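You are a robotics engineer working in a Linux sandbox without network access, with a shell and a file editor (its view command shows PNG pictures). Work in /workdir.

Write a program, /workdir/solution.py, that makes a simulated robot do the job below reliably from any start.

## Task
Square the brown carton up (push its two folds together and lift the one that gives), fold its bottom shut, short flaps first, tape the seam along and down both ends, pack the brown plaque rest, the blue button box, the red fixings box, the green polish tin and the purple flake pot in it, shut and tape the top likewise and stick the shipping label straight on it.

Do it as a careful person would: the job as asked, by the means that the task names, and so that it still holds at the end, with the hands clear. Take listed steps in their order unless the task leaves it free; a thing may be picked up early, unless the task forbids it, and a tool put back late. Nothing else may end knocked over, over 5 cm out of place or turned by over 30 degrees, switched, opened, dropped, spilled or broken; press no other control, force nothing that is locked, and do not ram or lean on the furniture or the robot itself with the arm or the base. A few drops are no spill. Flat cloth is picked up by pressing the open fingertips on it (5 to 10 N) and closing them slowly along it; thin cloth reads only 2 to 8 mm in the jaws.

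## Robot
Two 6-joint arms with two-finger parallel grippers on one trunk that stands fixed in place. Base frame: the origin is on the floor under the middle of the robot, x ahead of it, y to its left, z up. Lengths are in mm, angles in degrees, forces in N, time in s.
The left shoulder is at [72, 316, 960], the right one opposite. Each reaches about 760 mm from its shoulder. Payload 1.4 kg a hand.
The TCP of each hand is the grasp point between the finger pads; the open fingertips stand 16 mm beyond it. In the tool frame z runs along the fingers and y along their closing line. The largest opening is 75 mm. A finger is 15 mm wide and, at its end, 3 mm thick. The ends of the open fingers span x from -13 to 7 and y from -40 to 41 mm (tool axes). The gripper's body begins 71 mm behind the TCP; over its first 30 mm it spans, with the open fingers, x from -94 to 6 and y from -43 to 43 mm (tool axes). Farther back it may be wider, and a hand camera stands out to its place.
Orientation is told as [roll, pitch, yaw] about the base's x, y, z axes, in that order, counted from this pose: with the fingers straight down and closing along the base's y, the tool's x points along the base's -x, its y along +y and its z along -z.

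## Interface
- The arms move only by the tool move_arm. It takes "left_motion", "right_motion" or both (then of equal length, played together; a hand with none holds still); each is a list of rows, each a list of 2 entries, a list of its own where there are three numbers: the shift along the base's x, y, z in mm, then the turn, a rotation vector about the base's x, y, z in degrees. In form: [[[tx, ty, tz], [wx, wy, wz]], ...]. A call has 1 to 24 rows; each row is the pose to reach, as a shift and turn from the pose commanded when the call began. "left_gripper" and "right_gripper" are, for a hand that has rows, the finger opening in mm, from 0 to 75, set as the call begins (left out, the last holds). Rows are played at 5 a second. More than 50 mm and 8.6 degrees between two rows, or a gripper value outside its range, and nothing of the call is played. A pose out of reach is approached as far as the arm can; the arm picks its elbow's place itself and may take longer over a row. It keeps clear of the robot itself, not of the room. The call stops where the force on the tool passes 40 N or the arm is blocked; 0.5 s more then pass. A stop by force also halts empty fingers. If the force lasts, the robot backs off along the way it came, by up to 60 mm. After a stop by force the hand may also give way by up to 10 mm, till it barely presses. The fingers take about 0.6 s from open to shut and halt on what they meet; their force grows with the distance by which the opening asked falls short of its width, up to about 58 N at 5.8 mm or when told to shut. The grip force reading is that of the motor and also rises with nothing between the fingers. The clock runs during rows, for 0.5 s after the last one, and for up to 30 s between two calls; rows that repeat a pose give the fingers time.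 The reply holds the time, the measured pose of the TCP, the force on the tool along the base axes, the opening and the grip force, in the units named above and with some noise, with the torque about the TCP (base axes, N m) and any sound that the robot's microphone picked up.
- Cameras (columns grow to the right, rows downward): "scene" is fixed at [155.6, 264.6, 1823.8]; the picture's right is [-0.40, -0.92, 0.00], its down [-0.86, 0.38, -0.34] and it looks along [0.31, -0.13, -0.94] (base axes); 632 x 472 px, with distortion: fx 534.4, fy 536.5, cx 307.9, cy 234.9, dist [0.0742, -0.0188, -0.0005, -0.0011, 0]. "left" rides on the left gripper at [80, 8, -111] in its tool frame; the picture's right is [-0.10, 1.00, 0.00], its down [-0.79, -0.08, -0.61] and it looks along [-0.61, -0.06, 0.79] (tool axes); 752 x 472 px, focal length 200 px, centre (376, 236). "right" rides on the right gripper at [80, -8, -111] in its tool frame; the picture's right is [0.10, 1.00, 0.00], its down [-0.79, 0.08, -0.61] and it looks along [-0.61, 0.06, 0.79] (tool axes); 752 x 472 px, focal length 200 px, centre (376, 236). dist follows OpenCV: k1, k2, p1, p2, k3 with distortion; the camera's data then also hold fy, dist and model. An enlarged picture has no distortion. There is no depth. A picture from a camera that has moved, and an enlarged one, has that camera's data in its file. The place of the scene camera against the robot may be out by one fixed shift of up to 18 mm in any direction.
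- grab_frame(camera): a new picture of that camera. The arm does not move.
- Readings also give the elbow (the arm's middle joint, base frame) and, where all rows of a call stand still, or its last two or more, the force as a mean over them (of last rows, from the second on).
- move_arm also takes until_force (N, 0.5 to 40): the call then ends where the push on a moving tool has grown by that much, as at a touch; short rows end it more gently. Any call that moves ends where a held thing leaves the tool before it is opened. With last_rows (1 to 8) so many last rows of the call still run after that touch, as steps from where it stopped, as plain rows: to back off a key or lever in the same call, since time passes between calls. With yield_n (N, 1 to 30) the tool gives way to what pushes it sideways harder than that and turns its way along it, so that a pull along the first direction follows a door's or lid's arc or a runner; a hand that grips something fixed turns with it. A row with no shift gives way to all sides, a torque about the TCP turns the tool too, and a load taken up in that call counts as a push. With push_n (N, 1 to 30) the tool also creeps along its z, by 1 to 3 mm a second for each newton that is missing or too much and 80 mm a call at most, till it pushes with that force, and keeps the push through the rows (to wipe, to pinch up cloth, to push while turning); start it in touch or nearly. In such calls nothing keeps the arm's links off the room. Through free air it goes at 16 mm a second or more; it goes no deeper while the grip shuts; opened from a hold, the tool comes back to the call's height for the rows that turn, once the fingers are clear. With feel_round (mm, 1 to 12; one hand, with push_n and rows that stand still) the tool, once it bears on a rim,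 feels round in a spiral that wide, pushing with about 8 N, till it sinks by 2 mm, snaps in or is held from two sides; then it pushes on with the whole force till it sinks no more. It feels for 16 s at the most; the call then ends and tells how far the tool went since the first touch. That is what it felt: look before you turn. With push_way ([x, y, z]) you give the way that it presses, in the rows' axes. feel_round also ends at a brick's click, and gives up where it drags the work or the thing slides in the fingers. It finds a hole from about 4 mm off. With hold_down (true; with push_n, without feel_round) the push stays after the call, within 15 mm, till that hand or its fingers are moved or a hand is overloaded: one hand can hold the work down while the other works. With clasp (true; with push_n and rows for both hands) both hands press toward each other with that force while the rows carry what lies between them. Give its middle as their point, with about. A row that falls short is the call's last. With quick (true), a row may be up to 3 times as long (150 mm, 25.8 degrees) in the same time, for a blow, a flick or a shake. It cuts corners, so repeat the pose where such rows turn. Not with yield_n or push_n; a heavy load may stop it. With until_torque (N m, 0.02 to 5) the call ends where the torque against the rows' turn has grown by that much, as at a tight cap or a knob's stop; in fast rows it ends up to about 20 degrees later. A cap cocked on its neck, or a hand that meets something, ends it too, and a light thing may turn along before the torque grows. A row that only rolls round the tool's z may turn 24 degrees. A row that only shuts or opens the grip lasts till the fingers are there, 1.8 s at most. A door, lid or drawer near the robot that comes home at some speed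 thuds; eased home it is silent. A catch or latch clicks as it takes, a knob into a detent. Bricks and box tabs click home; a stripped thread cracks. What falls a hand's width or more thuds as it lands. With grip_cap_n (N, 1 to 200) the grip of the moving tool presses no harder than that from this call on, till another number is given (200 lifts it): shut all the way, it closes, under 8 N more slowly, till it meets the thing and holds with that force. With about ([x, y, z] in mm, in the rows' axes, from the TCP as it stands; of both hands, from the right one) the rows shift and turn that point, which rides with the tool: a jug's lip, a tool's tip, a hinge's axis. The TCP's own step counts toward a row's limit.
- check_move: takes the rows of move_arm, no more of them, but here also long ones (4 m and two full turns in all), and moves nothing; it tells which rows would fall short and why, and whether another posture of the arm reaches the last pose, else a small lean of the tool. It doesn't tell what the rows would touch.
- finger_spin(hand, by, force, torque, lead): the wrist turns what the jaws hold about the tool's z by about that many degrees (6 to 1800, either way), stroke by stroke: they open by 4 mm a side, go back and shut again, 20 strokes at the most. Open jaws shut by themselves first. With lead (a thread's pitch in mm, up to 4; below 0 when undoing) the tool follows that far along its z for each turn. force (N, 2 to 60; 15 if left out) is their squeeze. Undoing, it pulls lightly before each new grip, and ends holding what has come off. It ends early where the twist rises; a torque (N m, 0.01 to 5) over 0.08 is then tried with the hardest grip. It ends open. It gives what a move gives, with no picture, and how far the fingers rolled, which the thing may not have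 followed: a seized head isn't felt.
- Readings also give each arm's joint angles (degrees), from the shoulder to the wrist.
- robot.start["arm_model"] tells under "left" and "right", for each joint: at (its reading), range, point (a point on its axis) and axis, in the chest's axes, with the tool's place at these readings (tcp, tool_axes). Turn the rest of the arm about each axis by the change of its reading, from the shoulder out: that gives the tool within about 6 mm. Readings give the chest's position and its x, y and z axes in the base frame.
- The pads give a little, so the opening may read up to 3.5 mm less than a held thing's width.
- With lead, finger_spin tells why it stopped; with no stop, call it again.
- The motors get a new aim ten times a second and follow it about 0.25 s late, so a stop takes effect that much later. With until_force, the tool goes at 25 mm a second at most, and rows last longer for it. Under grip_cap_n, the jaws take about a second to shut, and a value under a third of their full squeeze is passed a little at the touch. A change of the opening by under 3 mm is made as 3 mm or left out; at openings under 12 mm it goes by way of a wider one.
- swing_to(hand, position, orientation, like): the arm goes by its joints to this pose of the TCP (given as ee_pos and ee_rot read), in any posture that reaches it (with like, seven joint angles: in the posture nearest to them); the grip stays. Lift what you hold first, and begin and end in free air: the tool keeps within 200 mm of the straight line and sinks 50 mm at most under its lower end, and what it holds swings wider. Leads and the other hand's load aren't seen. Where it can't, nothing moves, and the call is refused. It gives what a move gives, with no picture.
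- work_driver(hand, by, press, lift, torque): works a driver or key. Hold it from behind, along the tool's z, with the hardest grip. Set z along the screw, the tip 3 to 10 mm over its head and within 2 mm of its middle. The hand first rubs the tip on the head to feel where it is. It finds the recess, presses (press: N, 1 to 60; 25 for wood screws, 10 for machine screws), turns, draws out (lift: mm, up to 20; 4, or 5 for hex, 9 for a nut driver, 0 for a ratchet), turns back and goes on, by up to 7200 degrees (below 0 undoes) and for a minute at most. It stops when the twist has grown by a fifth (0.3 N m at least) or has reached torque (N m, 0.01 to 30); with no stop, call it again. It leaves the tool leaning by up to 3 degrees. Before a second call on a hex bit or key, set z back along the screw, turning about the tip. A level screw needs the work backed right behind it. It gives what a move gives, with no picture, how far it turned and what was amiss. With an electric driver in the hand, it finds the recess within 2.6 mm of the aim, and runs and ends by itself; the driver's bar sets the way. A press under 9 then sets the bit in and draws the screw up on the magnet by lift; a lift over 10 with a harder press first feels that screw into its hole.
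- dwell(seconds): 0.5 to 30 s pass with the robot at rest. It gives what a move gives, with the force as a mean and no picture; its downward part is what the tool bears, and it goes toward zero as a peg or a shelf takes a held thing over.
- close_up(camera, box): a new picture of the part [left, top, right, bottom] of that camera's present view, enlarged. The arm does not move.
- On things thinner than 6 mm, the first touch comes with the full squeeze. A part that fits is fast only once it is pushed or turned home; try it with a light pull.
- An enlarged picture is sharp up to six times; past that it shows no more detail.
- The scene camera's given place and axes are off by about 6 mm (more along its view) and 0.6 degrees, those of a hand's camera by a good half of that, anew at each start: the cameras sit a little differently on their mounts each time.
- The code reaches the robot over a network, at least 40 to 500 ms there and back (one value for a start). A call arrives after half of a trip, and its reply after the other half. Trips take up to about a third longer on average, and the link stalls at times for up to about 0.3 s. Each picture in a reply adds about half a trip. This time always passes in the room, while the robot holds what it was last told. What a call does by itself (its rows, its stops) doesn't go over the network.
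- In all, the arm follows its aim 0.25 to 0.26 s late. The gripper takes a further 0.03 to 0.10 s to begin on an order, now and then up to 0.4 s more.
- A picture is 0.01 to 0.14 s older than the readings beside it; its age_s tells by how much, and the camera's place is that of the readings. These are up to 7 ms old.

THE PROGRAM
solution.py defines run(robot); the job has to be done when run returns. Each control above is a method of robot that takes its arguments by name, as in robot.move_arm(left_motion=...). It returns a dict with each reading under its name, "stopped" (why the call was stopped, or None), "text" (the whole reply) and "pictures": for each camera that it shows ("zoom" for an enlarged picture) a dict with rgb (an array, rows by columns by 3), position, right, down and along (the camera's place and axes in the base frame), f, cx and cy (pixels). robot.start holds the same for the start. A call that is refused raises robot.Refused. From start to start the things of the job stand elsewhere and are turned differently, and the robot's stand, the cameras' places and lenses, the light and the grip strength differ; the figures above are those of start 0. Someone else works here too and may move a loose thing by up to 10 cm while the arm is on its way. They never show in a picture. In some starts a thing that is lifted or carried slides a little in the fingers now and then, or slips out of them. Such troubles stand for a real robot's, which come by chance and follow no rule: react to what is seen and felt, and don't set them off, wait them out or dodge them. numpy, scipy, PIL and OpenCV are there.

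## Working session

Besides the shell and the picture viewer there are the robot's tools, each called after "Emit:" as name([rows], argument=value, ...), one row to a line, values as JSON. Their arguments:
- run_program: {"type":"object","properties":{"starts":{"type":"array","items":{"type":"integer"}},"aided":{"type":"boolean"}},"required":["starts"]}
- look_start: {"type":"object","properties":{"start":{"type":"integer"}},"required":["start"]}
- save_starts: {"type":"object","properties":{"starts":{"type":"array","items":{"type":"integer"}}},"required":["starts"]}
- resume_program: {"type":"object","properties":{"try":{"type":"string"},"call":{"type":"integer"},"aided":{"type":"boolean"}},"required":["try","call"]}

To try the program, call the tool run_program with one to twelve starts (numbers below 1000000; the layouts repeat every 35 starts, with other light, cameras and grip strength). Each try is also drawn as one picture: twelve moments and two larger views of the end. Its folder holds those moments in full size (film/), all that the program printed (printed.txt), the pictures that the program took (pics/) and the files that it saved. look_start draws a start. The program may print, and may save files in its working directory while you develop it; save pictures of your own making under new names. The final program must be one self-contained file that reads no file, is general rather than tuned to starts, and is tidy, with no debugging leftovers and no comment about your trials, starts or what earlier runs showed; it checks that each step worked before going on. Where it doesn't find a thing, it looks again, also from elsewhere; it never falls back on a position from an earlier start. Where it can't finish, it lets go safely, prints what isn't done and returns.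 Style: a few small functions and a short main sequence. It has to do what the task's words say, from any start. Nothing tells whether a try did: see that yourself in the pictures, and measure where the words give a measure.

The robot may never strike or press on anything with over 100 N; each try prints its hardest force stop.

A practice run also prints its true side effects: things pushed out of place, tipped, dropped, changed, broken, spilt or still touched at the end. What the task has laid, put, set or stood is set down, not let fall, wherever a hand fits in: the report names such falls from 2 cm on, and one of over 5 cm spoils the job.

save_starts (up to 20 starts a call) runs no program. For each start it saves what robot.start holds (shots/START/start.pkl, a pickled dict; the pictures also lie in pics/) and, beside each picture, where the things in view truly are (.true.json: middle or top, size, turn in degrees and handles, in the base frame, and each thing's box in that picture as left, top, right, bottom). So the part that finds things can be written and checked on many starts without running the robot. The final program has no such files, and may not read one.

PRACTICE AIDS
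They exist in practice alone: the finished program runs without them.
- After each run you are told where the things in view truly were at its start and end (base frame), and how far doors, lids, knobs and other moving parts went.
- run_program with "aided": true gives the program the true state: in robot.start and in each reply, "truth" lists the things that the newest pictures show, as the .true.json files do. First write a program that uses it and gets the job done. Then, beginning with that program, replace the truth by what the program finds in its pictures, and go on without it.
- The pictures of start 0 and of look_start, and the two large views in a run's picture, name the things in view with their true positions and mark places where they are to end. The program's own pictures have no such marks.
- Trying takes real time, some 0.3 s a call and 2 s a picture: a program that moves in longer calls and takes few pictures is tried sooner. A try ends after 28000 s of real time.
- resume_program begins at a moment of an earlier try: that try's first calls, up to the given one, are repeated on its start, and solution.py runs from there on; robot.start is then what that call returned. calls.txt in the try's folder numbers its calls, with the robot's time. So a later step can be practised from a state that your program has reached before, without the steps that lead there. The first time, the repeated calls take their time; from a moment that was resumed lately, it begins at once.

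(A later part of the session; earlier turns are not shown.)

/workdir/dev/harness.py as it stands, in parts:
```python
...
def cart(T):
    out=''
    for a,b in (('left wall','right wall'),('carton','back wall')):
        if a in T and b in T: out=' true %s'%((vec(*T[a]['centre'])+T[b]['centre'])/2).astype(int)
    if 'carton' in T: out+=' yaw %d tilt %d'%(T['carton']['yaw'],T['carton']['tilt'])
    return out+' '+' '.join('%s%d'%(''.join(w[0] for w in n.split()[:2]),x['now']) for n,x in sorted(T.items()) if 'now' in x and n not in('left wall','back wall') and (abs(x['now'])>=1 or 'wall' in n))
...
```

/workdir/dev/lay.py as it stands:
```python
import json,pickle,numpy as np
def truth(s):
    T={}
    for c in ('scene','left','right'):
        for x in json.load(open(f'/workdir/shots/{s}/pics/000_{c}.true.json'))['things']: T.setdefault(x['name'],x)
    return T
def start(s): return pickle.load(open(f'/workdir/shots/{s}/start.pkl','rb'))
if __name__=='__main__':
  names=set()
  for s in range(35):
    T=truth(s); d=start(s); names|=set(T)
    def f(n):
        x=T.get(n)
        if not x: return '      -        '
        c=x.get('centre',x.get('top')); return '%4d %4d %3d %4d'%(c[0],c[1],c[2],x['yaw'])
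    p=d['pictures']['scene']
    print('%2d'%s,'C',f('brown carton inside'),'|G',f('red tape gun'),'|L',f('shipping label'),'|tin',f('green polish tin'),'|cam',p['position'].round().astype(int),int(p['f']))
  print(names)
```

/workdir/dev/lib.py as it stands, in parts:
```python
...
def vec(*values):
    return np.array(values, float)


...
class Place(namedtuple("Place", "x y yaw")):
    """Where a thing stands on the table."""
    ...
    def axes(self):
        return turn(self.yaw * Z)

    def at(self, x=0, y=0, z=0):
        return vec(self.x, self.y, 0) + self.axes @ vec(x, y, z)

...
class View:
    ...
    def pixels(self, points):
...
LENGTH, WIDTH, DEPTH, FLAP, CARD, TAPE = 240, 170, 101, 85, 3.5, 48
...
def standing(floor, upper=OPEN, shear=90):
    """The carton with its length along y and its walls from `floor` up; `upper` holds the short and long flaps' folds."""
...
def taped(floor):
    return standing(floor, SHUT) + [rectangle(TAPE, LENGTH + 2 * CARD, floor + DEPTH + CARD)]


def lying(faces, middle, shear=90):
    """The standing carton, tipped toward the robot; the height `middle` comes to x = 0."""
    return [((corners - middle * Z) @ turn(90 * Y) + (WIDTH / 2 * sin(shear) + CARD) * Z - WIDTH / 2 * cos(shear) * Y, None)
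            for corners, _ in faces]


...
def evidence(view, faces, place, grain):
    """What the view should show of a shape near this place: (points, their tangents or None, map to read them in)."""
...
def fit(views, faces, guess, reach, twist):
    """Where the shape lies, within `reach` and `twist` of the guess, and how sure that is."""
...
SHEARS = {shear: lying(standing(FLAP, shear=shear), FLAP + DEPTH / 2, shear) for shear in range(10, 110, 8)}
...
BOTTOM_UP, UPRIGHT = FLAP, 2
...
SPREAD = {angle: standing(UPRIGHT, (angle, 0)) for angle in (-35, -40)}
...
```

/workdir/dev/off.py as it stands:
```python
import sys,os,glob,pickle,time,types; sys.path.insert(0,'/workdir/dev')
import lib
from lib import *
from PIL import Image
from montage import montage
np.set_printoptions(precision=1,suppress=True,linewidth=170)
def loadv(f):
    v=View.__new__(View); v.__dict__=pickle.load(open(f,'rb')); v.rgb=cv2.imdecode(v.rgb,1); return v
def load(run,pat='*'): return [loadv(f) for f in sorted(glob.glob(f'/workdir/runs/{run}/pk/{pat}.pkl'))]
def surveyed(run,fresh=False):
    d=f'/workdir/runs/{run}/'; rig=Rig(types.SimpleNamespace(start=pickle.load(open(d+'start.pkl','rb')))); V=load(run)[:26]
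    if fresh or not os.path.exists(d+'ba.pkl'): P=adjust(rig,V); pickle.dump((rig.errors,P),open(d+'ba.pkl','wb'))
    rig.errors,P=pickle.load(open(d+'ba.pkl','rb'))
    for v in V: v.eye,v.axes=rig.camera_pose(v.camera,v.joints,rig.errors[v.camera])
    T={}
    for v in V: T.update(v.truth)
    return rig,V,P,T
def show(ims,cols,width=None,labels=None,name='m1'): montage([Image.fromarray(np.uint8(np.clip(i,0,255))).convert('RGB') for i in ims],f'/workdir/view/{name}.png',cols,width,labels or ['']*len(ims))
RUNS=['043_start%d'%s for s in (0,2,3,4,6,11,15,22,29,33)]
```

```bash
cd /workdir; sed -n '/== .*stand_bottom_up/,$p' runs/066_start5/log.txt | head -18 | cut -c1-170; echo; sed -n '/== .*stand_bottom_up/,$p' runs/066_start3/log.txt | head -14 | cut -c1-170
```

```text
== 70 t151 real 365 stand_bottom_up
== 70 t151 real 365 turn_over
    . 71 t168 tip_forward:903 l [328 267 370] e[-2 -3  0] F[0 0 2] w52
    . 72 t170 tip_forward:904 r [ 331 -273  367] e[ 1 -3 -3] F[-1  2 -2] w0
    . 73 t176 tip_forward:905 l [416 136 144] e[-4 -1 -2] F[0 0 2] w52 r [ 400 -147  142] e[-4  2 -4] F[1 0 2] w0
    . 74 t178 tip_forward:906 l [423 114 139] e[ 4 -4  1] F[-1 11  2] w52 r [ 409 -126  137] e[ 4  3 -1] F[ -3 -12   1] w0
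    . 75 t182 tip_forward:907 l [462 119 162] e[-3 -5 -4] F[-1 13  0] w52 r [ 460 -120  160] e[-5  3 -6] F[ -5 -12   0] w0
    . 76 t184 tip_forward:909 l [460 121 134] e[-5 -3 -2] F[-3  8  2] w52 r [ 460 -121  136] e[-5  2  0] F[ -1 -10   3] w0
    . 77 t186 tip_forward:910 l [470 130 148] e[ 5 -4  2] F[-2  0  0] w52 r [ 468 -130  148] e[3 4 2] F[-1  0 -1] w0
    . 78 t187 tip_forward:911 l [466 180 214] e[ 1  2 -2] F[3 1 0] w52 r [ 464 -180  211] e[-1 -1 -5] F[ 4 -2  1] w0
    . 79 t192 stand_back:549 l [328 268 371] e[-2 -2  1] F[1 0 2] w52 r [ 329 -268  371] e[-1  2  1] F[0 1 0] w0
SEE 82 t192 carton False [460.7   8.    0.5] off [45.7  8.   0.5] s0.72 cpu2 true [418  -5 876] yaw -91 tilt 90 lt1 rw88
    . 83 t197 tip_forward:903 l [328 268 371] e[-2 -2  1] F[1 0 1] w52
    . 84 t198 tip_forward:904 r [ 329 -268  371] e[-1  2  1] F[1 1 0] w0
    . 85 t204 tip_forward:905 l [451 150 135] e[ -8  -1 -11] F[0 1 0] w52 r [ 455 -136  134] e[ -7   0 -12] F[ 0 -1  2] w0
    . 86 t206 tip_forward:906 l [463 127 138] e[ 3 -5  0] F[ 0 11  3] w52 r [ 466 -113  139] e[5 3 1] F[  0 -12   2] w0
    . 87 t210 tip_forward:907 l [464 120 162] e[-1 -3 -4] F[ 0 14  0] w52 r [ 461 -118  162] e[-4  5 -4] F[ -5 -14   0] w0
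    . 88 t212 tip_forward:909 l [462 121 133] e[-3 -3 -3] F[-2  9  0] w52 r [ 460 -121  131] e[-5  3 -5] F[ 1 -9  0] w0

== 70 t156 real 369 stand_bottom_up
== 70 t156 real 369 turn_over
    . 71 t174 tip_forward:903 l [328 245 368] e[-2 -4 -2] F[1 1 2] w52
    . 72 t176 tip_forward:904 r [ 331 -293  369] e[ 1 -1 -1] F[ 2 -1  3] w0
    . 73 t181 tip_forward:905 l [408  89 133] e[ -8   0 -13] F[0 0 2] w52 r [ 396 -196  136] e[ -7   2 -10] F[ 0 -1  2] w0
    . 74 t183 tip_forward:906 l [416  65 139] e[ 1 -4  1] F[-2 12  3] w52 r [ 408 -174  139] e[4 4 1] F[-1 -9  4] w0
    . 75 t188 tip_forward:907 l [461  98 155] e[ -4  -4 -11] F[-4 11  0] w52 r [ 465 -139  166] e[0 6 0] F[ -2 -11   1] w0
    . 76 t190 tip_forward:909 l [460  99 130] e[-5 -3 -6] F[-4  6  0] w52 r [ 462 -141  135] e[-3  4 -1] F[ 2 -7  0] w0
    . 77 t192 tip_forward:910 l [468 111 148] e[ 3 -1  2] F[-2  0  0] w52 r [ 467 -153  147] e[2 2 1] F[-2  0 -1] w0
    . 78 t193 tip_forward:911 l [465 159 209] e[ 0  2 -7] F[4 0 0] w52 r [ 466 -202  212] e[ 1 -2 -4] F[2 0 0] w0
    . 79 t198 stand_back:549 l [327 246 369] e[-3 -3 -1] F[2 0 2] w52 r [ 327 -288  370] e[-3  3  0] F[ 3 -1  1] w0
SEE 82 t198 carton True [413.8 -20.8   0.3] off [-1.2  0.6  0.3] s0.50 cpu2 true [423 -15 876] yaw -89 tilt 90 lt1 rw89
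== 82 t198 real 396 shut_bottom
== 82 t198 real 396 bring
```

```bash
cd /workdir/dev; cat > fitshow.py <<'E'
"""fitshow.py RUN N [N...]: views of a fit with the winning shape drawn; prints all states' scores"""
from off import *
def loadfit(run,n):
    ns,shapes,guess,reach,twist,st,pl,sc,name=pickle.load(open(f'/workdir/runs/{run}/pk/{n:03d}.fit','rb'))
    return [load(run,'%03d_*'%k)[0] for k in ns],shapes,Place(*guess),reach,twist,st,Place(*pl),sc,name
def draw(v,faces,pl,col=(0,255,0),im=None):
    im=v.rgb.copy() if im is None else im; pts=next(evidence(v,faces,pl,1))[0]
    for p in v.pixels(pts@pl.axes.T+pl.at()): cv2.circle(im,(int(round(p[0])),int(round(p[1]))),1,col,-1)
    return im
if __name__=='__main__':
    ims=[]
    for a in sys.argv[1:]:
        if not a.isdigit(): run=a; continue
        V,shapes,guess,reach,twist,st,pl,sc,name=loadfit(run,int(a))
        print(run,a,name,[(s,vec(*p).round().tolist(),round(k,2)) for s,f in shapes.items() for p,k in [fit(V,f,guess,reach,twist)]])
        ims+=[draw(v,shapes[st],pl) for v in V]
    show(ims,len(V),1500)
E
python fitshow.py 066_start5 82 066_start3 82; cat montage.py; cd ..; ./L '^SEE.* carton (True|False)' | cut -c1-125
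```

```text
066_start5 82 carton [(False, [461.0, 8.0, 0.0], np.float64(0.72)), (True, [413.0, 0.0, 0.0], np.float64(0.56))]
066_start3 82 carton [(False, [460.0, -20.0, 1.0], np.float64(0.46)), (True, [414.0, -21.0, 0.0], np.float64(0.5))]
import sys
from PIL import Image, ImageDraw
def montage(files,out,cols=3,w=None,labels=None):
    ims=[Image.open(f).convert('RGB') if isinstance(f,str) else f for f in files]
    if w: ims=[i.resize((w,int(i.height*w/i.width)),Image.LANCZOS) for i in ims]
    W=max(i.width for i in ims);H=max(i.height for i in ims)
    rows=(len(ims)+cols-1)//cols
    M=Image.new('RGB',(W*cols,H*rows))
    for k,i in enumerate(ims):
        M.paste(i,((k%cols)*W,(k//cols)*H))
        t=labels[k] if labels else (files[k][-34:] if isinstance(files[k],str) else str(k))
        d=ImageDraw.Draw(M); d.rectangle([(k%cols)*W,(k//cols)*H,(k%cols)*W+6*len(t)+4,(k//cols)*H+12],fill=(0,0,0)); d.text(((k%cols)*W+2,(k//cols)*H),t,fill=(255,255,0))
    M.save(out)
if __name__=='__main__':
    montage(sys.argv[4:],sys.argv[1],int(sys.argv[2]),int(sys.argv[3]) or None)
## 066_start0
SEE 89 t196 carton False [461.8  79.1  -0.2] off [46.8 -1.1 -0.2] s0.77 cpu2 true [413  75 876] yaw -91 tilt 90 lt1 rw92
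SEE 101 t224 carton False [444.9  77.9   0.4] off [29.9 -2.3  0.4] s1.11 cpu2 true [443  74 828] yaw -91 tilt 180 lt1 rw89
SEE 113 t251 carton False [463.5  78.4  -0.2] off [48.5 -1.8 -0.2] s0.75 cpu2 true [414  75 876] yaw -91 tilt 90 bt1 lt1 rw87
## 066_start1
SEE 82 t208 carton False [458.5  -7.5   0.2] off [43.5  1.2  0.2] s0.70 cpu2 true [427   1 876] yaw -89 tilt 90 lt1 rw88
SEE 94 t238 carton False [454.4  -8.7   0. ] off [39.4  0.   0. ] s0.82 cpu2 true [473   2 828] yaw -90 tilt 180 ft1 lt1 rw88
SEE 106 t268 carton False [459.   -7.5  -0.2] off [44.   1.1 -0.2] s0.70 cpu2 true [428   0 876] yaw -89 tilt 90 ft1 lt1 rw90
## 066_start2
SEE 82 t174 carton True [411.5   0.    0. ] off [-3.5  0.   0. ] s0.63 cpu2 true [409   1 876] yaw -90 tilt 90 rw89
SEE 217 t483 carton True [415.6   1.8   1.9] off [0.6 1.8 1.9] s0.82 cpu2 true [413   0 828] yaw -90 tilt 180 fb90 lb89 rb89 
SEE 229 t509 carton False [465.6  -1.8  -0.9] off [50.6 -1.8 -0.9] s0.66 cpu2 true [417   0 792] yaw -91 tilt 90 bt1 rw87
SEE 241 t535 carton False [471.9  -3.    0.7] off [56.9 -3.   0.7] s0.93 cpu2 true [386   0 828] yaw -90 tilt 0 bb90 bt1 lb89
SEE 253 t561 carton True [417.3   1.2   2.4] off [2.3 1.2 2.4] s0.89 cpu1 true [415   1 876] yaw -88 tilt 90 bb90 fb90 lb89 l
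## 066_start3
SEE 82 t198 carton True [413.8 -20.8   0.3] off [-1.2  0.6  0.3] s0.50 cpu2 true [423 -15 876] yaw -89 tilt 90 lt1 rw89
SEE 174 t442 carton True [417.9 -22.    1.1] off [ 2.9 -0.6  1.1] s0.72 cpu2 true [426 -17 828] yaw -88 tilt 180 fb90 lb90 lt
SEE 186 t471 carton False [467.9 -21.4  -0.5] off [52.9  0.  -0.5] s0.47 cpu2 true [431 -16 792] yaw -90 tilt 90 bt1 lt1 rw89
SEE 198 t501 carton False [487.1 -24.2  -2.3] off [72.1 -2.8 -2.3] s0.43 cpu1 true [449 -14 792] yaw -91 tilt 90 bt1 lt8 rt1 
SEE 210 t530 carton False [482.  -24.9  -2.3] off [67.  -3.5 -2.3] s0.46 cpu2 true [443 -14 792] yaw -91 tilt 90 bt1 lt10 rt1
## 066_start5
SEE 82 t192 carton False [460.7   8.    0.5] off [45.7  8.   0.5] s0.72 cpu2 true [418  -5 876] yaw -91 tilt 90 lt1 rw88
SEE 94 t220 carton False [453.3   1.1   0.6] off [38.3  1.1  0.6] s0.86 cpu2 true [459  -6 828] yaw -89 tilt 180 ft1 lt1 rw89
SEE 106 t248 carton False [459.   -0.6  -1.2] off [44.  -0.6 -1.2] s0.68 cpu2 true [417  -5 876] yaw -92 tilt 90 bt1 ft1 lt1 
## 066_start7
SEE 89 t185 carton False [460.1  75.2  -0.2] off [45.1 -8.6 -0.2] s0.65 cpu2 true [401  77 876] yaw -91 tilt 90 rw92
SEE 101 t211 carton False [374.4  71.8   0.9] off [-40.6 -12.    0.9] s0.41 cpu2 true [371  94 876] yaw -59 tilt 90 rw73
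SEE 113 t237 carton False [392.5  71.4   0.9] off [-22.5 -12.3   0.9] s0.46 cpu2 true [441  77 876] yaw -66 tilt 90 lb1 rb1 r
## 066_start10
## 066_start11
SEE 89 t184 carton True [491.2  28.7   0.6] off [-5.1 -1.7  0.6] s0.46 cpu2 true [492  24 876] yaw -90 tilt 90 lt1 rw94
SEE 194 t424 carton True [500.8  26.9   0. ] off [ 4.5 -3.5  0. ] s0.79 cpu2 true [500  27 828] yaw -90 tilt 180 fb90 lb90 lt
SEE 206 t450 carton True [496.9  33.2  -2.4] off [ 0.6  2.9 -2.4] s0.54 cpu2 true [498  28 792] yaw -93 tilt 90 bt1 lt1 rw87
## 066_start13
SEE 89 t182 carton True [416.1 -12.4  -0.9] off [ 1.1  0.  -0.9] s0.60 cpu2 true [418 -16 876] yaw -91 tilt 90 rw90
SEE 201 t430 carton True [415.  -12.4  -0.2] off [ 0.   0.  -0.2] s0.64 cpu1 true [417 -16 828] yaw -90 tilt 180 fb90 lb90 rw
SEE 213 t455 carton False [379.5 -11.8   0. ] off [-35.5   0.6   0. ] s0.80 cpu2 true [421 -16 792] yaw -91 tilt 90 bt1 rw88
SEE 225 t482 carton False [379.5 -16.9   0.2] off [-35.5  -4.4   0.2] s0.72 cpu2 true [542 -23 792] yaw -98 tilt 90 bt1 lt10 
SEE 237 t508 carton False [379.5 -69.8   0.2] off [-35.5 -57.4   0.2] s0.64 cpu2 true [565 -23 792] yaw -99 tilt 90 bt1 lt10 
## 066_start14
SEE 103 t218 carton False [463.5 -58.9   0.7] off [48.5 -3.   0.7] s0.52 cpu2 true [440 -50 876] yaw -89 tilt 90 lt1 rw88
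SEE 115 t245 carton False [451.7 -56.9   0.2] off [36.7 -1.1  0.2] s0.78 cpu2 true [474 -50 828] yaw -90 tilt 180 rw88
SEE 127 t272 carton False [458.4 -62.6  -0.7] off [43.4 -6.7 -0.7] s0.60 cpu2 true [434 -50 876] yaw -90 tilt 90 rw89
## 066_start19
## 066_start33
13:49:22
```

View /workdir/view/m1.png

```text
read_image /workdir/view/m1.png failed: ret.returncode=1, ret.stderr=b'convert: the picture is 4500x2240 pixels; each side may be at most 4096\n'
```

```bash
cd /workdir/dev; sed -i 's/show(ims,len(V),1500)/show(ims,len(V),500)/' fitshow.py; python - <<'E'
from fitshow import *
V,shapes,guess,reach,twist,st,pl,sc,name=loadfit('066_start5',82)
p,k=fit(V,shapes[True],guess,reach,twist)
show([draw(v,shapes[False],pl) for v in V]+[draw(v,shapes[True],p) for v in V],3,560)
E
grep -h -E '^SEE.*carton True' ../runs/059_*/log.txt | cut -c1-120
```

```text
SEE 80 t181 carton True [412.7  -1.2   0.8] off [-2.3 -1.2  0.8] s0.73 cpu2 true [418   0 876] yaw -89 tilt 90 rw88
SEE 175 t416 carton True [416.2   0.7   0.2] off [1.2 0.7 0.2] s0.88 cpu2 true [421   0 828] yaw -90 tilt 180 lb90 rb90 
SEE 185 t440 carton True [415.6   2.3  -1.4] off [ 0.6  2.3 -1.4] s0.66 cpu2 true [422   1 792] yaw -91 tilt 90 bt1 rw88
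SEE 80 t179 carton True [417.8  96.9   2.2] off [2.8 0.  2.2] s0.68 cpu2 true [414  97 876] yaw -88 tilt 90 lt1 rw89
SEE 176 t415 carton True [425.7  96.9  -0.5] off [10.7  0.  -0.5] s0.91 cpu2 true [421  98 828] yaw -90 tilt 180 fb90 lb
SEE 186 t440 carton True [420.6  98.   -0.8] off [ 5.6  1.1 -0.8] s0.68 cpu2 true [418  98 792] yaw -90 tilt 90 bt1 lt1 
SEE 80 t191 carton True [417.2  60.1   0.5] off [ 2.2 -2.4  0.5] s0.60 cpu2 true [422  64 876] yaw -89 tilt 90 lt1 rw89
SEE 176 t442 carton True [421.8  64.2   0.7] off [6.8 1.7 0.7] s0.76 cpu2 true [426  64 828] yaw -89 tilt 180 fb90 ft1 l
SEE 186 t467 carton True [420.6  61.9  -0.3] off [ 5.6 -0.6 -0.3] s0.73 cpu2 true [425  64 792] yaw -89 tilt 90 bt1 ft1 
SEE 80 t181 carton True [413.3  -1.2  -0.3] off [-1.7 -1.2 -0.3] s0.52 cpu2 true [413  -4 876] yaw -91 tilt 90 lt1 rw90
SEE 168 t402 carton True [416.1   1.7   0.5] off [1.1 1.7 0.5] s0.74 cpu2 true [415  -4 828] yaw -90 tilt 180 lb90 lt1 r
SEE 178 t426 carton True [417.3   1.7  -1.4] off [ 2.3  1.7 -1.4] s0.54 cpu2 true [418  -4 792] yaw -92 tilt 90 bt1 lt1 
```

View /workdir/view/m1.png

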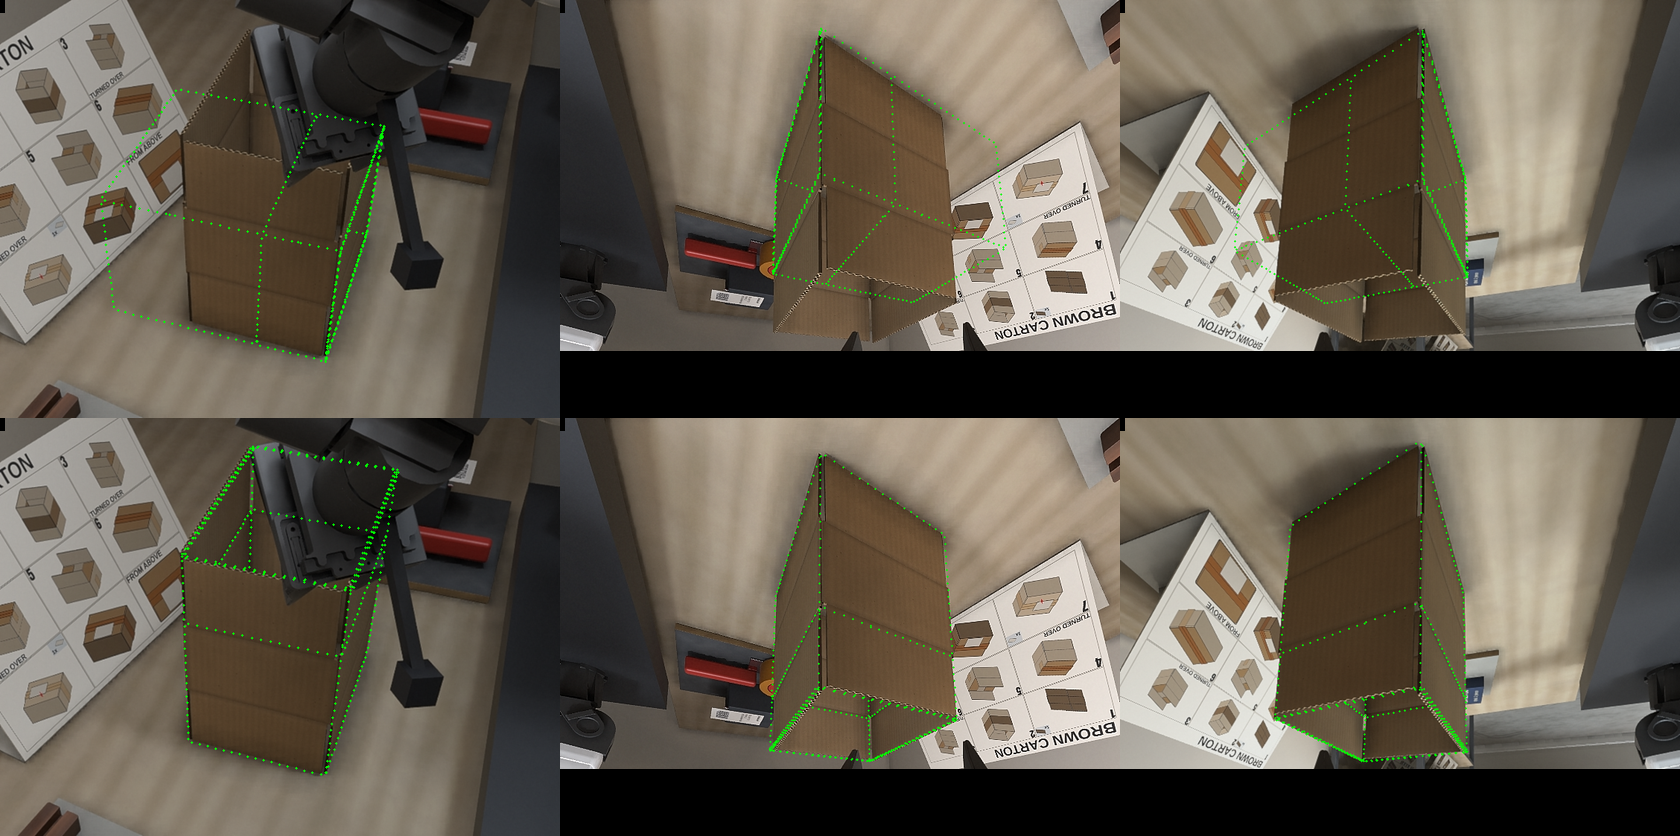

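```bash
cd /workdir; for s in 10 19 33 14 0 7; do echo "## $s"; sed -n '1,/== .*stand_bottom_up/p' runs/066_start$s/log.txt | awk '/^    \./{split($4,a,":"); if(a[1]!=l && a[1]!="stand_back" && a[1]!="survey") printf "%s ", a[1]; l=a[1]} /^SEE/{print}' | sed 's/cpu[0-9]*//; s/carton//' | cut -c1-130; done; grep -E 'SEE.*(blue|green|purple)' runs/066_start11/log.txt | cut -c1-140
```

```text
## 10
SEE 44 t78  2 [434.8 144.5  -4.2] off [-2.9 -4.6  1.5] s0.80  true [450  43 747] yaw -98 tilt 0 rw2
drag_flat SEE 51 t91  2 [417.7 179.4  -0.7] off [ 5.1 -3.9 -0.7] s0.78  true [439  75 747] yaw -95 tilt 0 rw2
prise SEE 59 t110  18 [421.8 182.4  -3.6] off [ 4.1  3.  -2.9] s0.81  true [438  81 767] yaw -96 tilt 0 
overbend SEE 70 t145  10 [413.8  13.    3.3] off [ -1.2 -60.3   3.3] s0.85  true [438  50 828] yaw -93 tilt 0 lt1 rw90
drag_flat SEE 77 t174  10 [412.6 300.5   3.4] off [  0.  117.3   3.4] s0.90  yaw -90 tilt 0 
prise SEE 85 t207  10 [400.9 270.6   2.8] off [-11.7 -29.9  -0.6] s0.84  true [445 199 785] yaw -91 tilt 0 
prise SEE 93 t230  10 [403.1 190.9   3.4] off [  2.3 -79.7   0.6] s0.85  true [427 236 753] yaw -86 tilt 0 
prise SEE 101 t254  10 [409.9  79.2   3.6] off [   6.8 -111.8    0.1] s0.83  yaw -86 tilt 0 
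drag_flat SEE 108 t273  10 [406.4 163.6   3.4] off [ -6.2 -19.7   3.4] s0.63  true [412 300 752] yaw -71 tilt 0 
prise SEE 116 t297  34 [405.8 146.3   3.3] off [ -0.6 -17.2  -0.1] s0.55  true [413 288 752] yaw -68 tilt 0 
overbend draw_back 
## 19
SEE 44 t79  2 [338.2  -0.3   6.3] off [-0.6 -3.3  0.7] s0.73  true [357 -73 747] yaw -81 tilt 0 rw2
drag_flat SEE 51 t96  2 [496.2  -7.8   3.5] off [-23.8  -8.5   3.5] s0.62  yaw -84 tilt 0 
drag_flat SEE 58 t109  2 [513.2   7.4   1.5] off [-6.8  6.8  1.5] s0.62  yaw -86 tilt 0 
prise SEE 66 t128  2 [491.3  75.7   6. ] off [-22.   68.2   4.5] s0.59  yaw -82 tilt 0 
drag_flat SEE 73 t149  2 [512.2  14.9   2.7] off [-7.8 14.2  2.7] s0.63  yaw -85 tilt 0 
drag_flat SEE 80 t168  2 [523.5   0.7  -1.2] off [ 3.5  0.  -1.2] s0.65  yaw -88 tilt 0 
prise SEE 88 t193  2 [520.   71.8   0.3] off [-3.5 71.1  1.5] s0.65  yaw -87 tilt 0 
drag_flat SEE 95 t214  2 [518.3  12.6   0.5] off [-1.7 11.9  0.5] s0.67  yaw -87 tilt 0 
prise SEE 103 t238  2 [518.8  79.2   2.2] off [ 0.5 66.6  1.7] s0.65  yaw -86 tilt 0 
drag_flat SEE 110 t258  2 [518.7  12.    0.6] off [-1.3 11.3  0.6] s0.66  yaw -87 tilt 0 
prise draw_back 
## 33
SEE 44 t78  2 [346.1 139.3  23.5] off [ 2.9 -4.7  0. ] s1.09  yaw -66 tilt 0 
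drag_flat SEE 51 t93  2 [435.9 177.9   3.7] off [-14.1   0.6   3.7] s1.15  yaw -87 tilt 0 
drag_flat SEE 58 t104  2 [442.6 177.9   1.6] off [-7.4  0.6  1.6] s1.16  yaw -89 tilt 0 
prise SEE 66 t124  18 [444.3 180.2   0.4] off [ 1.6  2.3 -1.2] s0.87  true [442  99 770] yaw -90 tilt 0 
overbend SEE 77 t159  10 [334.4 -53.9  -0.1] off [ -80.6 -112.2   -0.1] s0.94  true [408  47 828] yaw -92 tilt 0 rw91
drag_flat draw_back SEE 87 t190  10 [444.9 155.8 -11. ] off [ -5.1 -21.5 -11. ] s0.82  true [426  78 759] yaw -101 tilt 0 fb1 lb-1
drag_flat SEE 94 t217  10 [437.7 176.1   2. ] off [-12.3  -1.2   2. ] s0.94  yaw -88 tilt 0 fb1 lb-1
prise SEE 102 t248  34 [440.5 165.8   1.7] off [  2.9 -10.2  -0.3] s0.84  true [440  97 785] yaw -88 tilt 0 lb-1 rw29
overbend SEE 113 t281  18 [435.9 132.2   6. ] off [20.9 73.9  6. ] s0.75  true [442  50 771] yaw -84 tilt 0 lb-1 rw18
overbend draw_back SEE 124 t314  10 [334.9 -28.6  -0.1] off [-80.1 -86.9  -0.1] s0.83  true [416  53 785] yaw -94 tilt 0 rw29
drag_flat draw_back 
## 14
SEE 44 t76  2 [350.6 -27.1  -0.7] off [-3.4  3.5  0.4] s0.84  true [ 377 -110  747] yaw -90 tilt 0 rw2
drag_flat SEE 51 t90  2 [314.8 -14.6  -2.2] off [24.8 -6.8 -2.2] s0.91  true [336 -94 747] yaw -92 tilt 0 rw2
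drag_flat SEE 58 t102  2 [306.4 -10.1  -1.4] off [16.4 -2.3 -1.4] s1.07  true [329 -92 747] yaw -91 tilt 0 rw2
drag_flat SEE 65 t114  2 [303.5 -11.2  -0.8] off [13.5 -3.3 -0.8] s1.04  true [327 -92 747] yaw -91 tilt 0 rw2
drag_flat SEE 72 t126  2 [302.9 -10.1  -0.8] off [12.9 -2.3 -0.8] s1.13  true [326 -91 747] yaw -91 tilt 0 rw2
prise SEE 80 t144  18 [304.6 -10.1  -1.8] off [ 1.7  0.  -0.9] s0.84  true [326 -85 769] yaw -92 tilt 0 rw17
overbend SEE 91 t179  90 [ 346.7 -104.1   -1.4] off [  4.7 -10.2  -1.4] s0.77  true [368 -97 828] yaw -91 tilt 0 rw90
## 0
SEE 44 t77  2 [483.6 139.7   1.9] off [-1.7 -1.1  0.5] s1.08  true [487  48 747] yaw -90 tilt 0 rw2
drag_flat SEE 51 t90  2 [431.4 136.   -0.3] off [22.  -1.2 -0.3] s1.23  true [431  49 747] yaw -92 tilt 0 rw2
drag_flat SEE 58 t102  2 [428.5 141.1  -1.1] off [19.1  4.  -1.1] s1.18  true [427  51 747] yaw -93 tilt 0 rw2
prise SEE 66 t120  18 [429.7 146.2  -1.9] off [ 1.2  5.1 -0.8] s0.87  true [426  58 770] yaw -93 tilt 0 rw18
overbend SEE 77 t155  90 [412.1  27.   -2.7] off [ -2.9 -15.2  -2.7] s0.89  true [410  23 828] yaw -93 tilt 0 lt1 rw91
## 7
SEE 44 t69  2 [423.1 103.2   5.7] off [-0.6 -1.6  0.4] s0.96  true [423  12 747] yaw -86 tilt 0 rw2
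drag_flat SEE 51 t82  2 [375.4 127.4  -0.4] off [18.  -7.4 -0.4] s1.19  true [365  41 747] yaw -92 tilt 0 
drag_flat SEE 58 t94  2 [376.  129.6  -2.3] off [18.6 -5.1 -2.3] s1.23  true [363  44 747] yaw -93 tilt 0 
prise SEE 66 t111  18 [376.  127.9  -3.1] off [ 0.  -1.7 -0.8] s1.09  true [362  46 769] yaw -94 tilt 0 rw17
overbend SEE 77 t144  90 [401.8  29.4  -2.1] off [ -9.6 -16.3  -2.1] s0.81  true [390  23 828] yaw -93 tilt 0 rw90
SEE 223 t482 purple flake pot lying [533.4 407.6   0. ] off [0.6 2.9 0. ] s1.61 cpu1 true [537.0, 406.0, 774.0] yaw 13.0 tilt 0
SEE 234 t504 purple flake pot lying [442.7 -14.6  90.8] off [1.7 6.8 0. ] s0.92 cpu0 true [442.0, -17.0, 764.0] yaw -88.0 tilt 6
SEE 241 t512 blue button box lying [573.9 324.7  12.8] off [1.8 2.9 0. ] s1.94 cpu1 true [576.0, 324.0, 769.0] yaw 13.0 tilt 0
SEE 252 t534 blue button box lying [439.2  62.9  89.6] off [-0.6  5.2 -0.8] s0.86 cpu1 true [440.0, 64.0, 761.0] yaw -90.0 tilt 0
SEE 259 t543 green polish tin lying [540.9 485.6   0. ] off [2.3 0.5 0. ] s1.41 cpu0 true [545.0, 487.0, 766.0] yaw 13.0 tilt 0
SEE 270 t565 green polish tin lying [443.5 -81.8  90.4] off [ 3.5 -4.   0. ] s0.54 cpu0 true [439.0, -77.0, 758.0] yaw -98.0 tilt 0
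SEE 277 t574 green polish tin lying [630.6 425.9   0. ] off [ 89.7 -59.7   0. ] s0.46 cpu0 true [439.0, -77.0, 758.0] yaw -98.0 tilt 0
SEE 280 t575 green polish tin lying [617.9 423.2   0. ] off [ 77.  -62.4   0. ] s0.45 cpu0 true [439.0, -77.0, 758.0] yaw -98.0 tilt 0
SEE 283 t577 green polish tin lying [647.5 429.7   0. ] off [106.5 -55.9   0. ] s0.47 cpu0 true [439.0, -77.0, 758.0] yaw -98.0 tilt 0
```

```bash
cd /workdir/dev; cat g6.py; python - <<'E'
from fitshow import *
V,*_=loadfit('066_start5',82)
for n,x in V[0].truth.items(): print(n,{k:v for k,v in x.items() if k not in('name',)}) if n in('carton','left wall','left bottom flap','inside') else 0
E
ls ../runs/0{57,59,66}_*/pk/*.fit | wc -l
```

```text
from off import *
from multiprocessing import Pool
def one(f):
    ns,shapes,guess,reach,twist,st,pl,sc,name=pickle.load(open(f,'rb'))
    if name!='carton' or not 1<len(shapes)<8: return
    d=os.path.dirname(f); V=[loadv(glob.glob(f'{d}/{n:03d}_*.pkl')[0]) for n in ns]; T={}
    for v in V: T.update(v.truth)
    return '%s %d was %s | '%(d.split('/')[-2],ns[-1],st)+' '.join('%s:%.2f'%(k,fit(V,s,Place(*pl),12,4)[1]) for k,s in shapes.items())+' | '+' '.join('%s%d'%(''.join(w[0] for w in n.split()[:2]),x['now']) for n,x in sorted(T.items()) if 'now' in x and abs(x['now'])>3 and 'flap' in n)
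if __name__=='__main__':
    for r in Pool(2).map(one,sorted(glob.glob('/workdir/runs/%s/pk/*.fit'%sys.argv[1]))):
        if r: print(r)
carton {'centre': [332.0, -2.0, 876.0], 'size': [240.0, 101.0, 4.0], 'yaw': -91.0, 'tilt': 90, 'foot_top_z': [826.0, 927.0]}
inside {'top': [419.0, -3.0, 921.0], 'size': [228.0, 158.0], 'yaw': -91.0}
left bottom flap {'centre': [420.0, 117.0, 966.0], 'handles': [[447.0, 116.0, 1001.0]], 'moves': 'turns', 'axis': [1.0, -0.04, 0.0], 'pivot': [420.0, 117.0, 923.0], 'now': -0.0, 'shut_open': [90.0, 0.0]}
left wall {'centre': [420.0, 117.0, 876.0], 'moves': 'turns', 'axis': [0.0, 0.0, 1.0], 'pivot': [505.0, 112.0, 876.0], 'now': 88.4, 'shut_open': [90.0, 0.0]}
420
```

```bash
cd /workdir/dev; cat > vb.py <<'E'
"""vision benchmark on saved carton fits: vb.py TAG [kinds]; shapes rebuilt from the current lib"""
from fitshow import *
from multiprocessing import Pool
import collections
def cases():
    out=[]
    for f in sorted(glob.glob('/workdir/runs/*/pk/*.fit')):
        run,n=f.split('/')[-3],int(f.split('/')[-1][:3])
        if int(run[:3])<57: continue
        ns,shapes,guess,reach,twist,st,pl,sc,name=pickle.load(open(f,'rb'))
        if name!='carton' or reach>120: continue
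        T={}
        for k in ns: T.update(pickle.load(open(glob.glob(f'/workdir/runs/{run}/pk/{k:03d}_*.pkl')[0],'rb'))['truth'])
        W=[T[w] for w in('left wall','right wall') if w in T]
        if not W: continue
        shear=W[0]['now']; up=abs(W[0]['axis'][2])>.99; ly=abs(W[0]['axis'][2])<.03; z=W[0]['centre'][2]-740; K=list(shapes)
        floor=(BOTTOM_UP if z>100 else UPRIGHT)
        fl=lambda a,b:[x['now'] for m,x in T.items() if m.split()[0] in a and b in m]
        shut=min(fl(('front','back'),'bottom') or [0])>85; end='bottom' if floor==BOTTOM_UP else 'top'
        c=None
        for a,b in (('left wall','right wall'),('carton','back wall')):
            if a in T and b in T: c=(vec(*T[a]['centre'])+T[b]['centre'])/2
        if not(up or ly): continue
        if ly and 'carton' in T and 4<T['carton']['tilt']<176: continue
        if 2 in K and ly: kind,true='shear',(shear,max(K))
        elif K[0] is False:
            if abs(shear-90)>6: continue
            if not shut: kind,true='turn1',bool(up)
            else: kind,true='turn2',('side' if ly else 'bu' if floor==BOTTOM_UP else 'up')
        elif not up: continue
        else:
            s,l=fl(('left','right'),end),fl(('front','back'),end)
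            if not s: s=[90]
            if not l: continue
            kind='spread' if min(s)<-20 else 'taped' if min(l)>85 and len(ns)==3 else 'held' if min(l)>80 else 'short' if max(s)>20 else 'open'
            true=(floor,np.mean(s),np.mean(l))
        out.append((run,n,kind,true,c))
    return out
def shapes_for(kind,true):
    if kind=='shear': return {k:v for k,v in SHEARS.items() if k<=true[1]}
    if kind=='turn1': return {False:SHEARS[90],True:standing(BOTTOM_UP)}
    if kind=='turn2': return {'bu':taped(BOTTOM_UP),'side':lying(standing(UPRIGHT), UPRIGHT + DEPTH / 2),'up':standing(UPRIGHT)}
    f=true[0]
    if kind=='spread': return {0:standing(f),**SPREAD}
    if kind in('short','open'): return {a:standing(f,(a,0)) for a in ((0,50,72,79,85) if kind=='short' else (-38,0,50,85))}
    s={a:standing(f,(90,a)) for a in (0,50,90)}
    return s if kind=='held' else {**s,'taped':taped(f)}
def good(kind,true,k):
    if kind=='shear': return abs(k-true[0])<=9
    if kind[:4]=='turn': return k==true
    return {'spread':lambda:k<0,'short':lambda:k>70,'open':lambda:k==0,'held':lambda:k==90,'taped':lambda:k in(90,'taped')}[kind]()
def one(c):
    run,n,kind,true,ctr=c; V,_,guess,reach,twist,*_=loadfit(run,n)
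    return {k:(tuple(p),s) for k,f in shapes_for(kind,true).items() for p,s in [lib.fit(V,f,guess,reach,twist)]}
def report(C,R):
    by=collections.defaultdict(list)
    for (run,n,kind,true,ctr),r in zip(C,R):
        G=[(s,k) for k,(p,s) in r.items() if good(kind,true,k)]
        if not G: continue
        g=max(G,key=lambda x:x[0]); b=max([(s,k) for k,(p,s) in r.items() if not good(kind,true,k)] or [(0,None)],key=lambda x:x[0])
        by[kind+('%d'%true[1] if kind=='shear' else '')].append((g[0]-b[0],g[0],run[1:3]+'_'+run[9:],n,g[1],b[1]))
    for k,L in by.items():
        L.sort(key=lambda x:x[0]); print('%-9s n%3d score min %.2f med %.2f | margin med %.2f worst:'%(k,len(L),min(x[1] for x in L),np.median([x[1] for x in L]),np.median([x[0] for x in L])),' '.join('%.2f(%s:%d %s<%s)'%(x[0],*x[2:]) for x in L[:4]))
def main(kinds,every=1):
    f='/tmp/cases.pkl'
    if not os.path.exists(f): pickle.dump(cases(),open(f,'wb'))
    C=pickle.load(open(f,'rb')); C=[c for i,c in enumerate(C) if (not kinds or c[2] in kinds) and (c[2][:4] in('shea','turn','held') or i%3==0)][::every]
    cv2.setNumThreads(1); R=Pool(2).map(one,C,1); report(C,R); return C,R
if __name__=='__main__': pickle.dump(main(sys.argv[2:]),open('/tmp/vb_%s.pkl'%sys.argv[1],'wb'))
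E
export OMP_NUM_THREADS=1 OPENBLAS_NUM_THREADS=1; time python vb.py base
```

```text
Still running in the background as job /tmp/bash_jobs.1000/0b70ca2cc932 (pid 10234).
```

```bash
cat /tmp/bash_jobs.1000/0b70ca2cc932/std*
```

```text
real	11m51.504s
user	21m21.447s
sys	1m55.766s
shear106  n 51 score min 0.66 med 0.88 | margin med 0.29 worst: -0.14(66_33:124 26<10) -0.09(66_33:77 90<10) -0.06(66_10:70 82<10) -0.01(59_33:70 90<10)
turn1     n 42 score min 0.26 med 0.58 | margin med -0.06 worst: -0.36(66_13:213 True<False) -0.29(66_13:225 True<False) -0.21(57_11:80 True<False) -0.17(66_0:113 True<False)
short     n 18 score min 0.42 med 0.64 | margin med 0.12 worst: 0.05(59_9:327 79<0) 0.06(66_11:118 85<0) 0.06(57_11:95 85<50) 0.07(59_4:109 85<0)
held      n 14 score min 0.57 med 0.76 | margin med 0.29 worst: 0.22(66_11:134 90<50) 0.24(59_4:324 90<0) 0.24(57_0:140 90<50) 0.26(59_9:111 90<50)
taped     n 13 score min 0.68 med 0.94 | margin med 0.41 worst: 0.29(59_15:165 taped<50) 0.30(66_11:162 taped<50) 0.33(59_4:159 taped<0) 0.34(66_2:198 taped<0)
turn2     n  9 score min 0.64 med 0.82 | margin med 0.33 worst: 0.22(66_2:253 bu<up) 0.25(66_3:174 side<bu) 0.30(66_2:241 side<bu) 0.30(66_13:201 side<bu)
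open      n  4 score min 0.47 med 0.60 | margin med 0.11 worst: 0.09(66_13:110 0<-38) 0.09(66_11:96 0<85) 0.14(59_4:87 0<85) 0.16(57_0:214 0<-38)
spread    n 13 score min 0.48 med 0.60 | margin med 0.10 worst: 0.03(59_15:192 -40<0) 0.05(59_15:240 -40<0) 0.07(66_11:274 -35<0) 0.08(59_33:246 -40<0)
shear2    n 50 score min 0.70 med 0.93 | margin med 0.93 worst: 0.70(59_14:107 2<None) 0.73(66_19:44 2<None) 0.73(59_15:51 2<None) 0.74(59_14:86 2<None)
shear42   n 25 score min 0.51 med 0.78 | margin med 0.26 worst: -0.16(66_10:85 26<10) -0.04(66_10:116 10<34) 0.00(66_10:101 10<18) 0.03(66_10:108 10<18)
```

```bash
cd /workdir/dev; python - <<'E'
s=open('vb.py').read()
s=s.replace("if not shut: kind,true='turn1',bool(up)","if max(c[:,2].max() for c,_ in shapes[True])>250: kind,true='turn1',bool(up)")
open('vb.py','w').write(s)
E
rm /tmp/cases.pkl; python - <<'E'
from off import *
import lay
show([np.array(lay.start(n)['pictures']['scene']['rgb']) for n in range(0,35)],7,250,[str(n) for n in range(35)])
E
```

```text
(no output)
```

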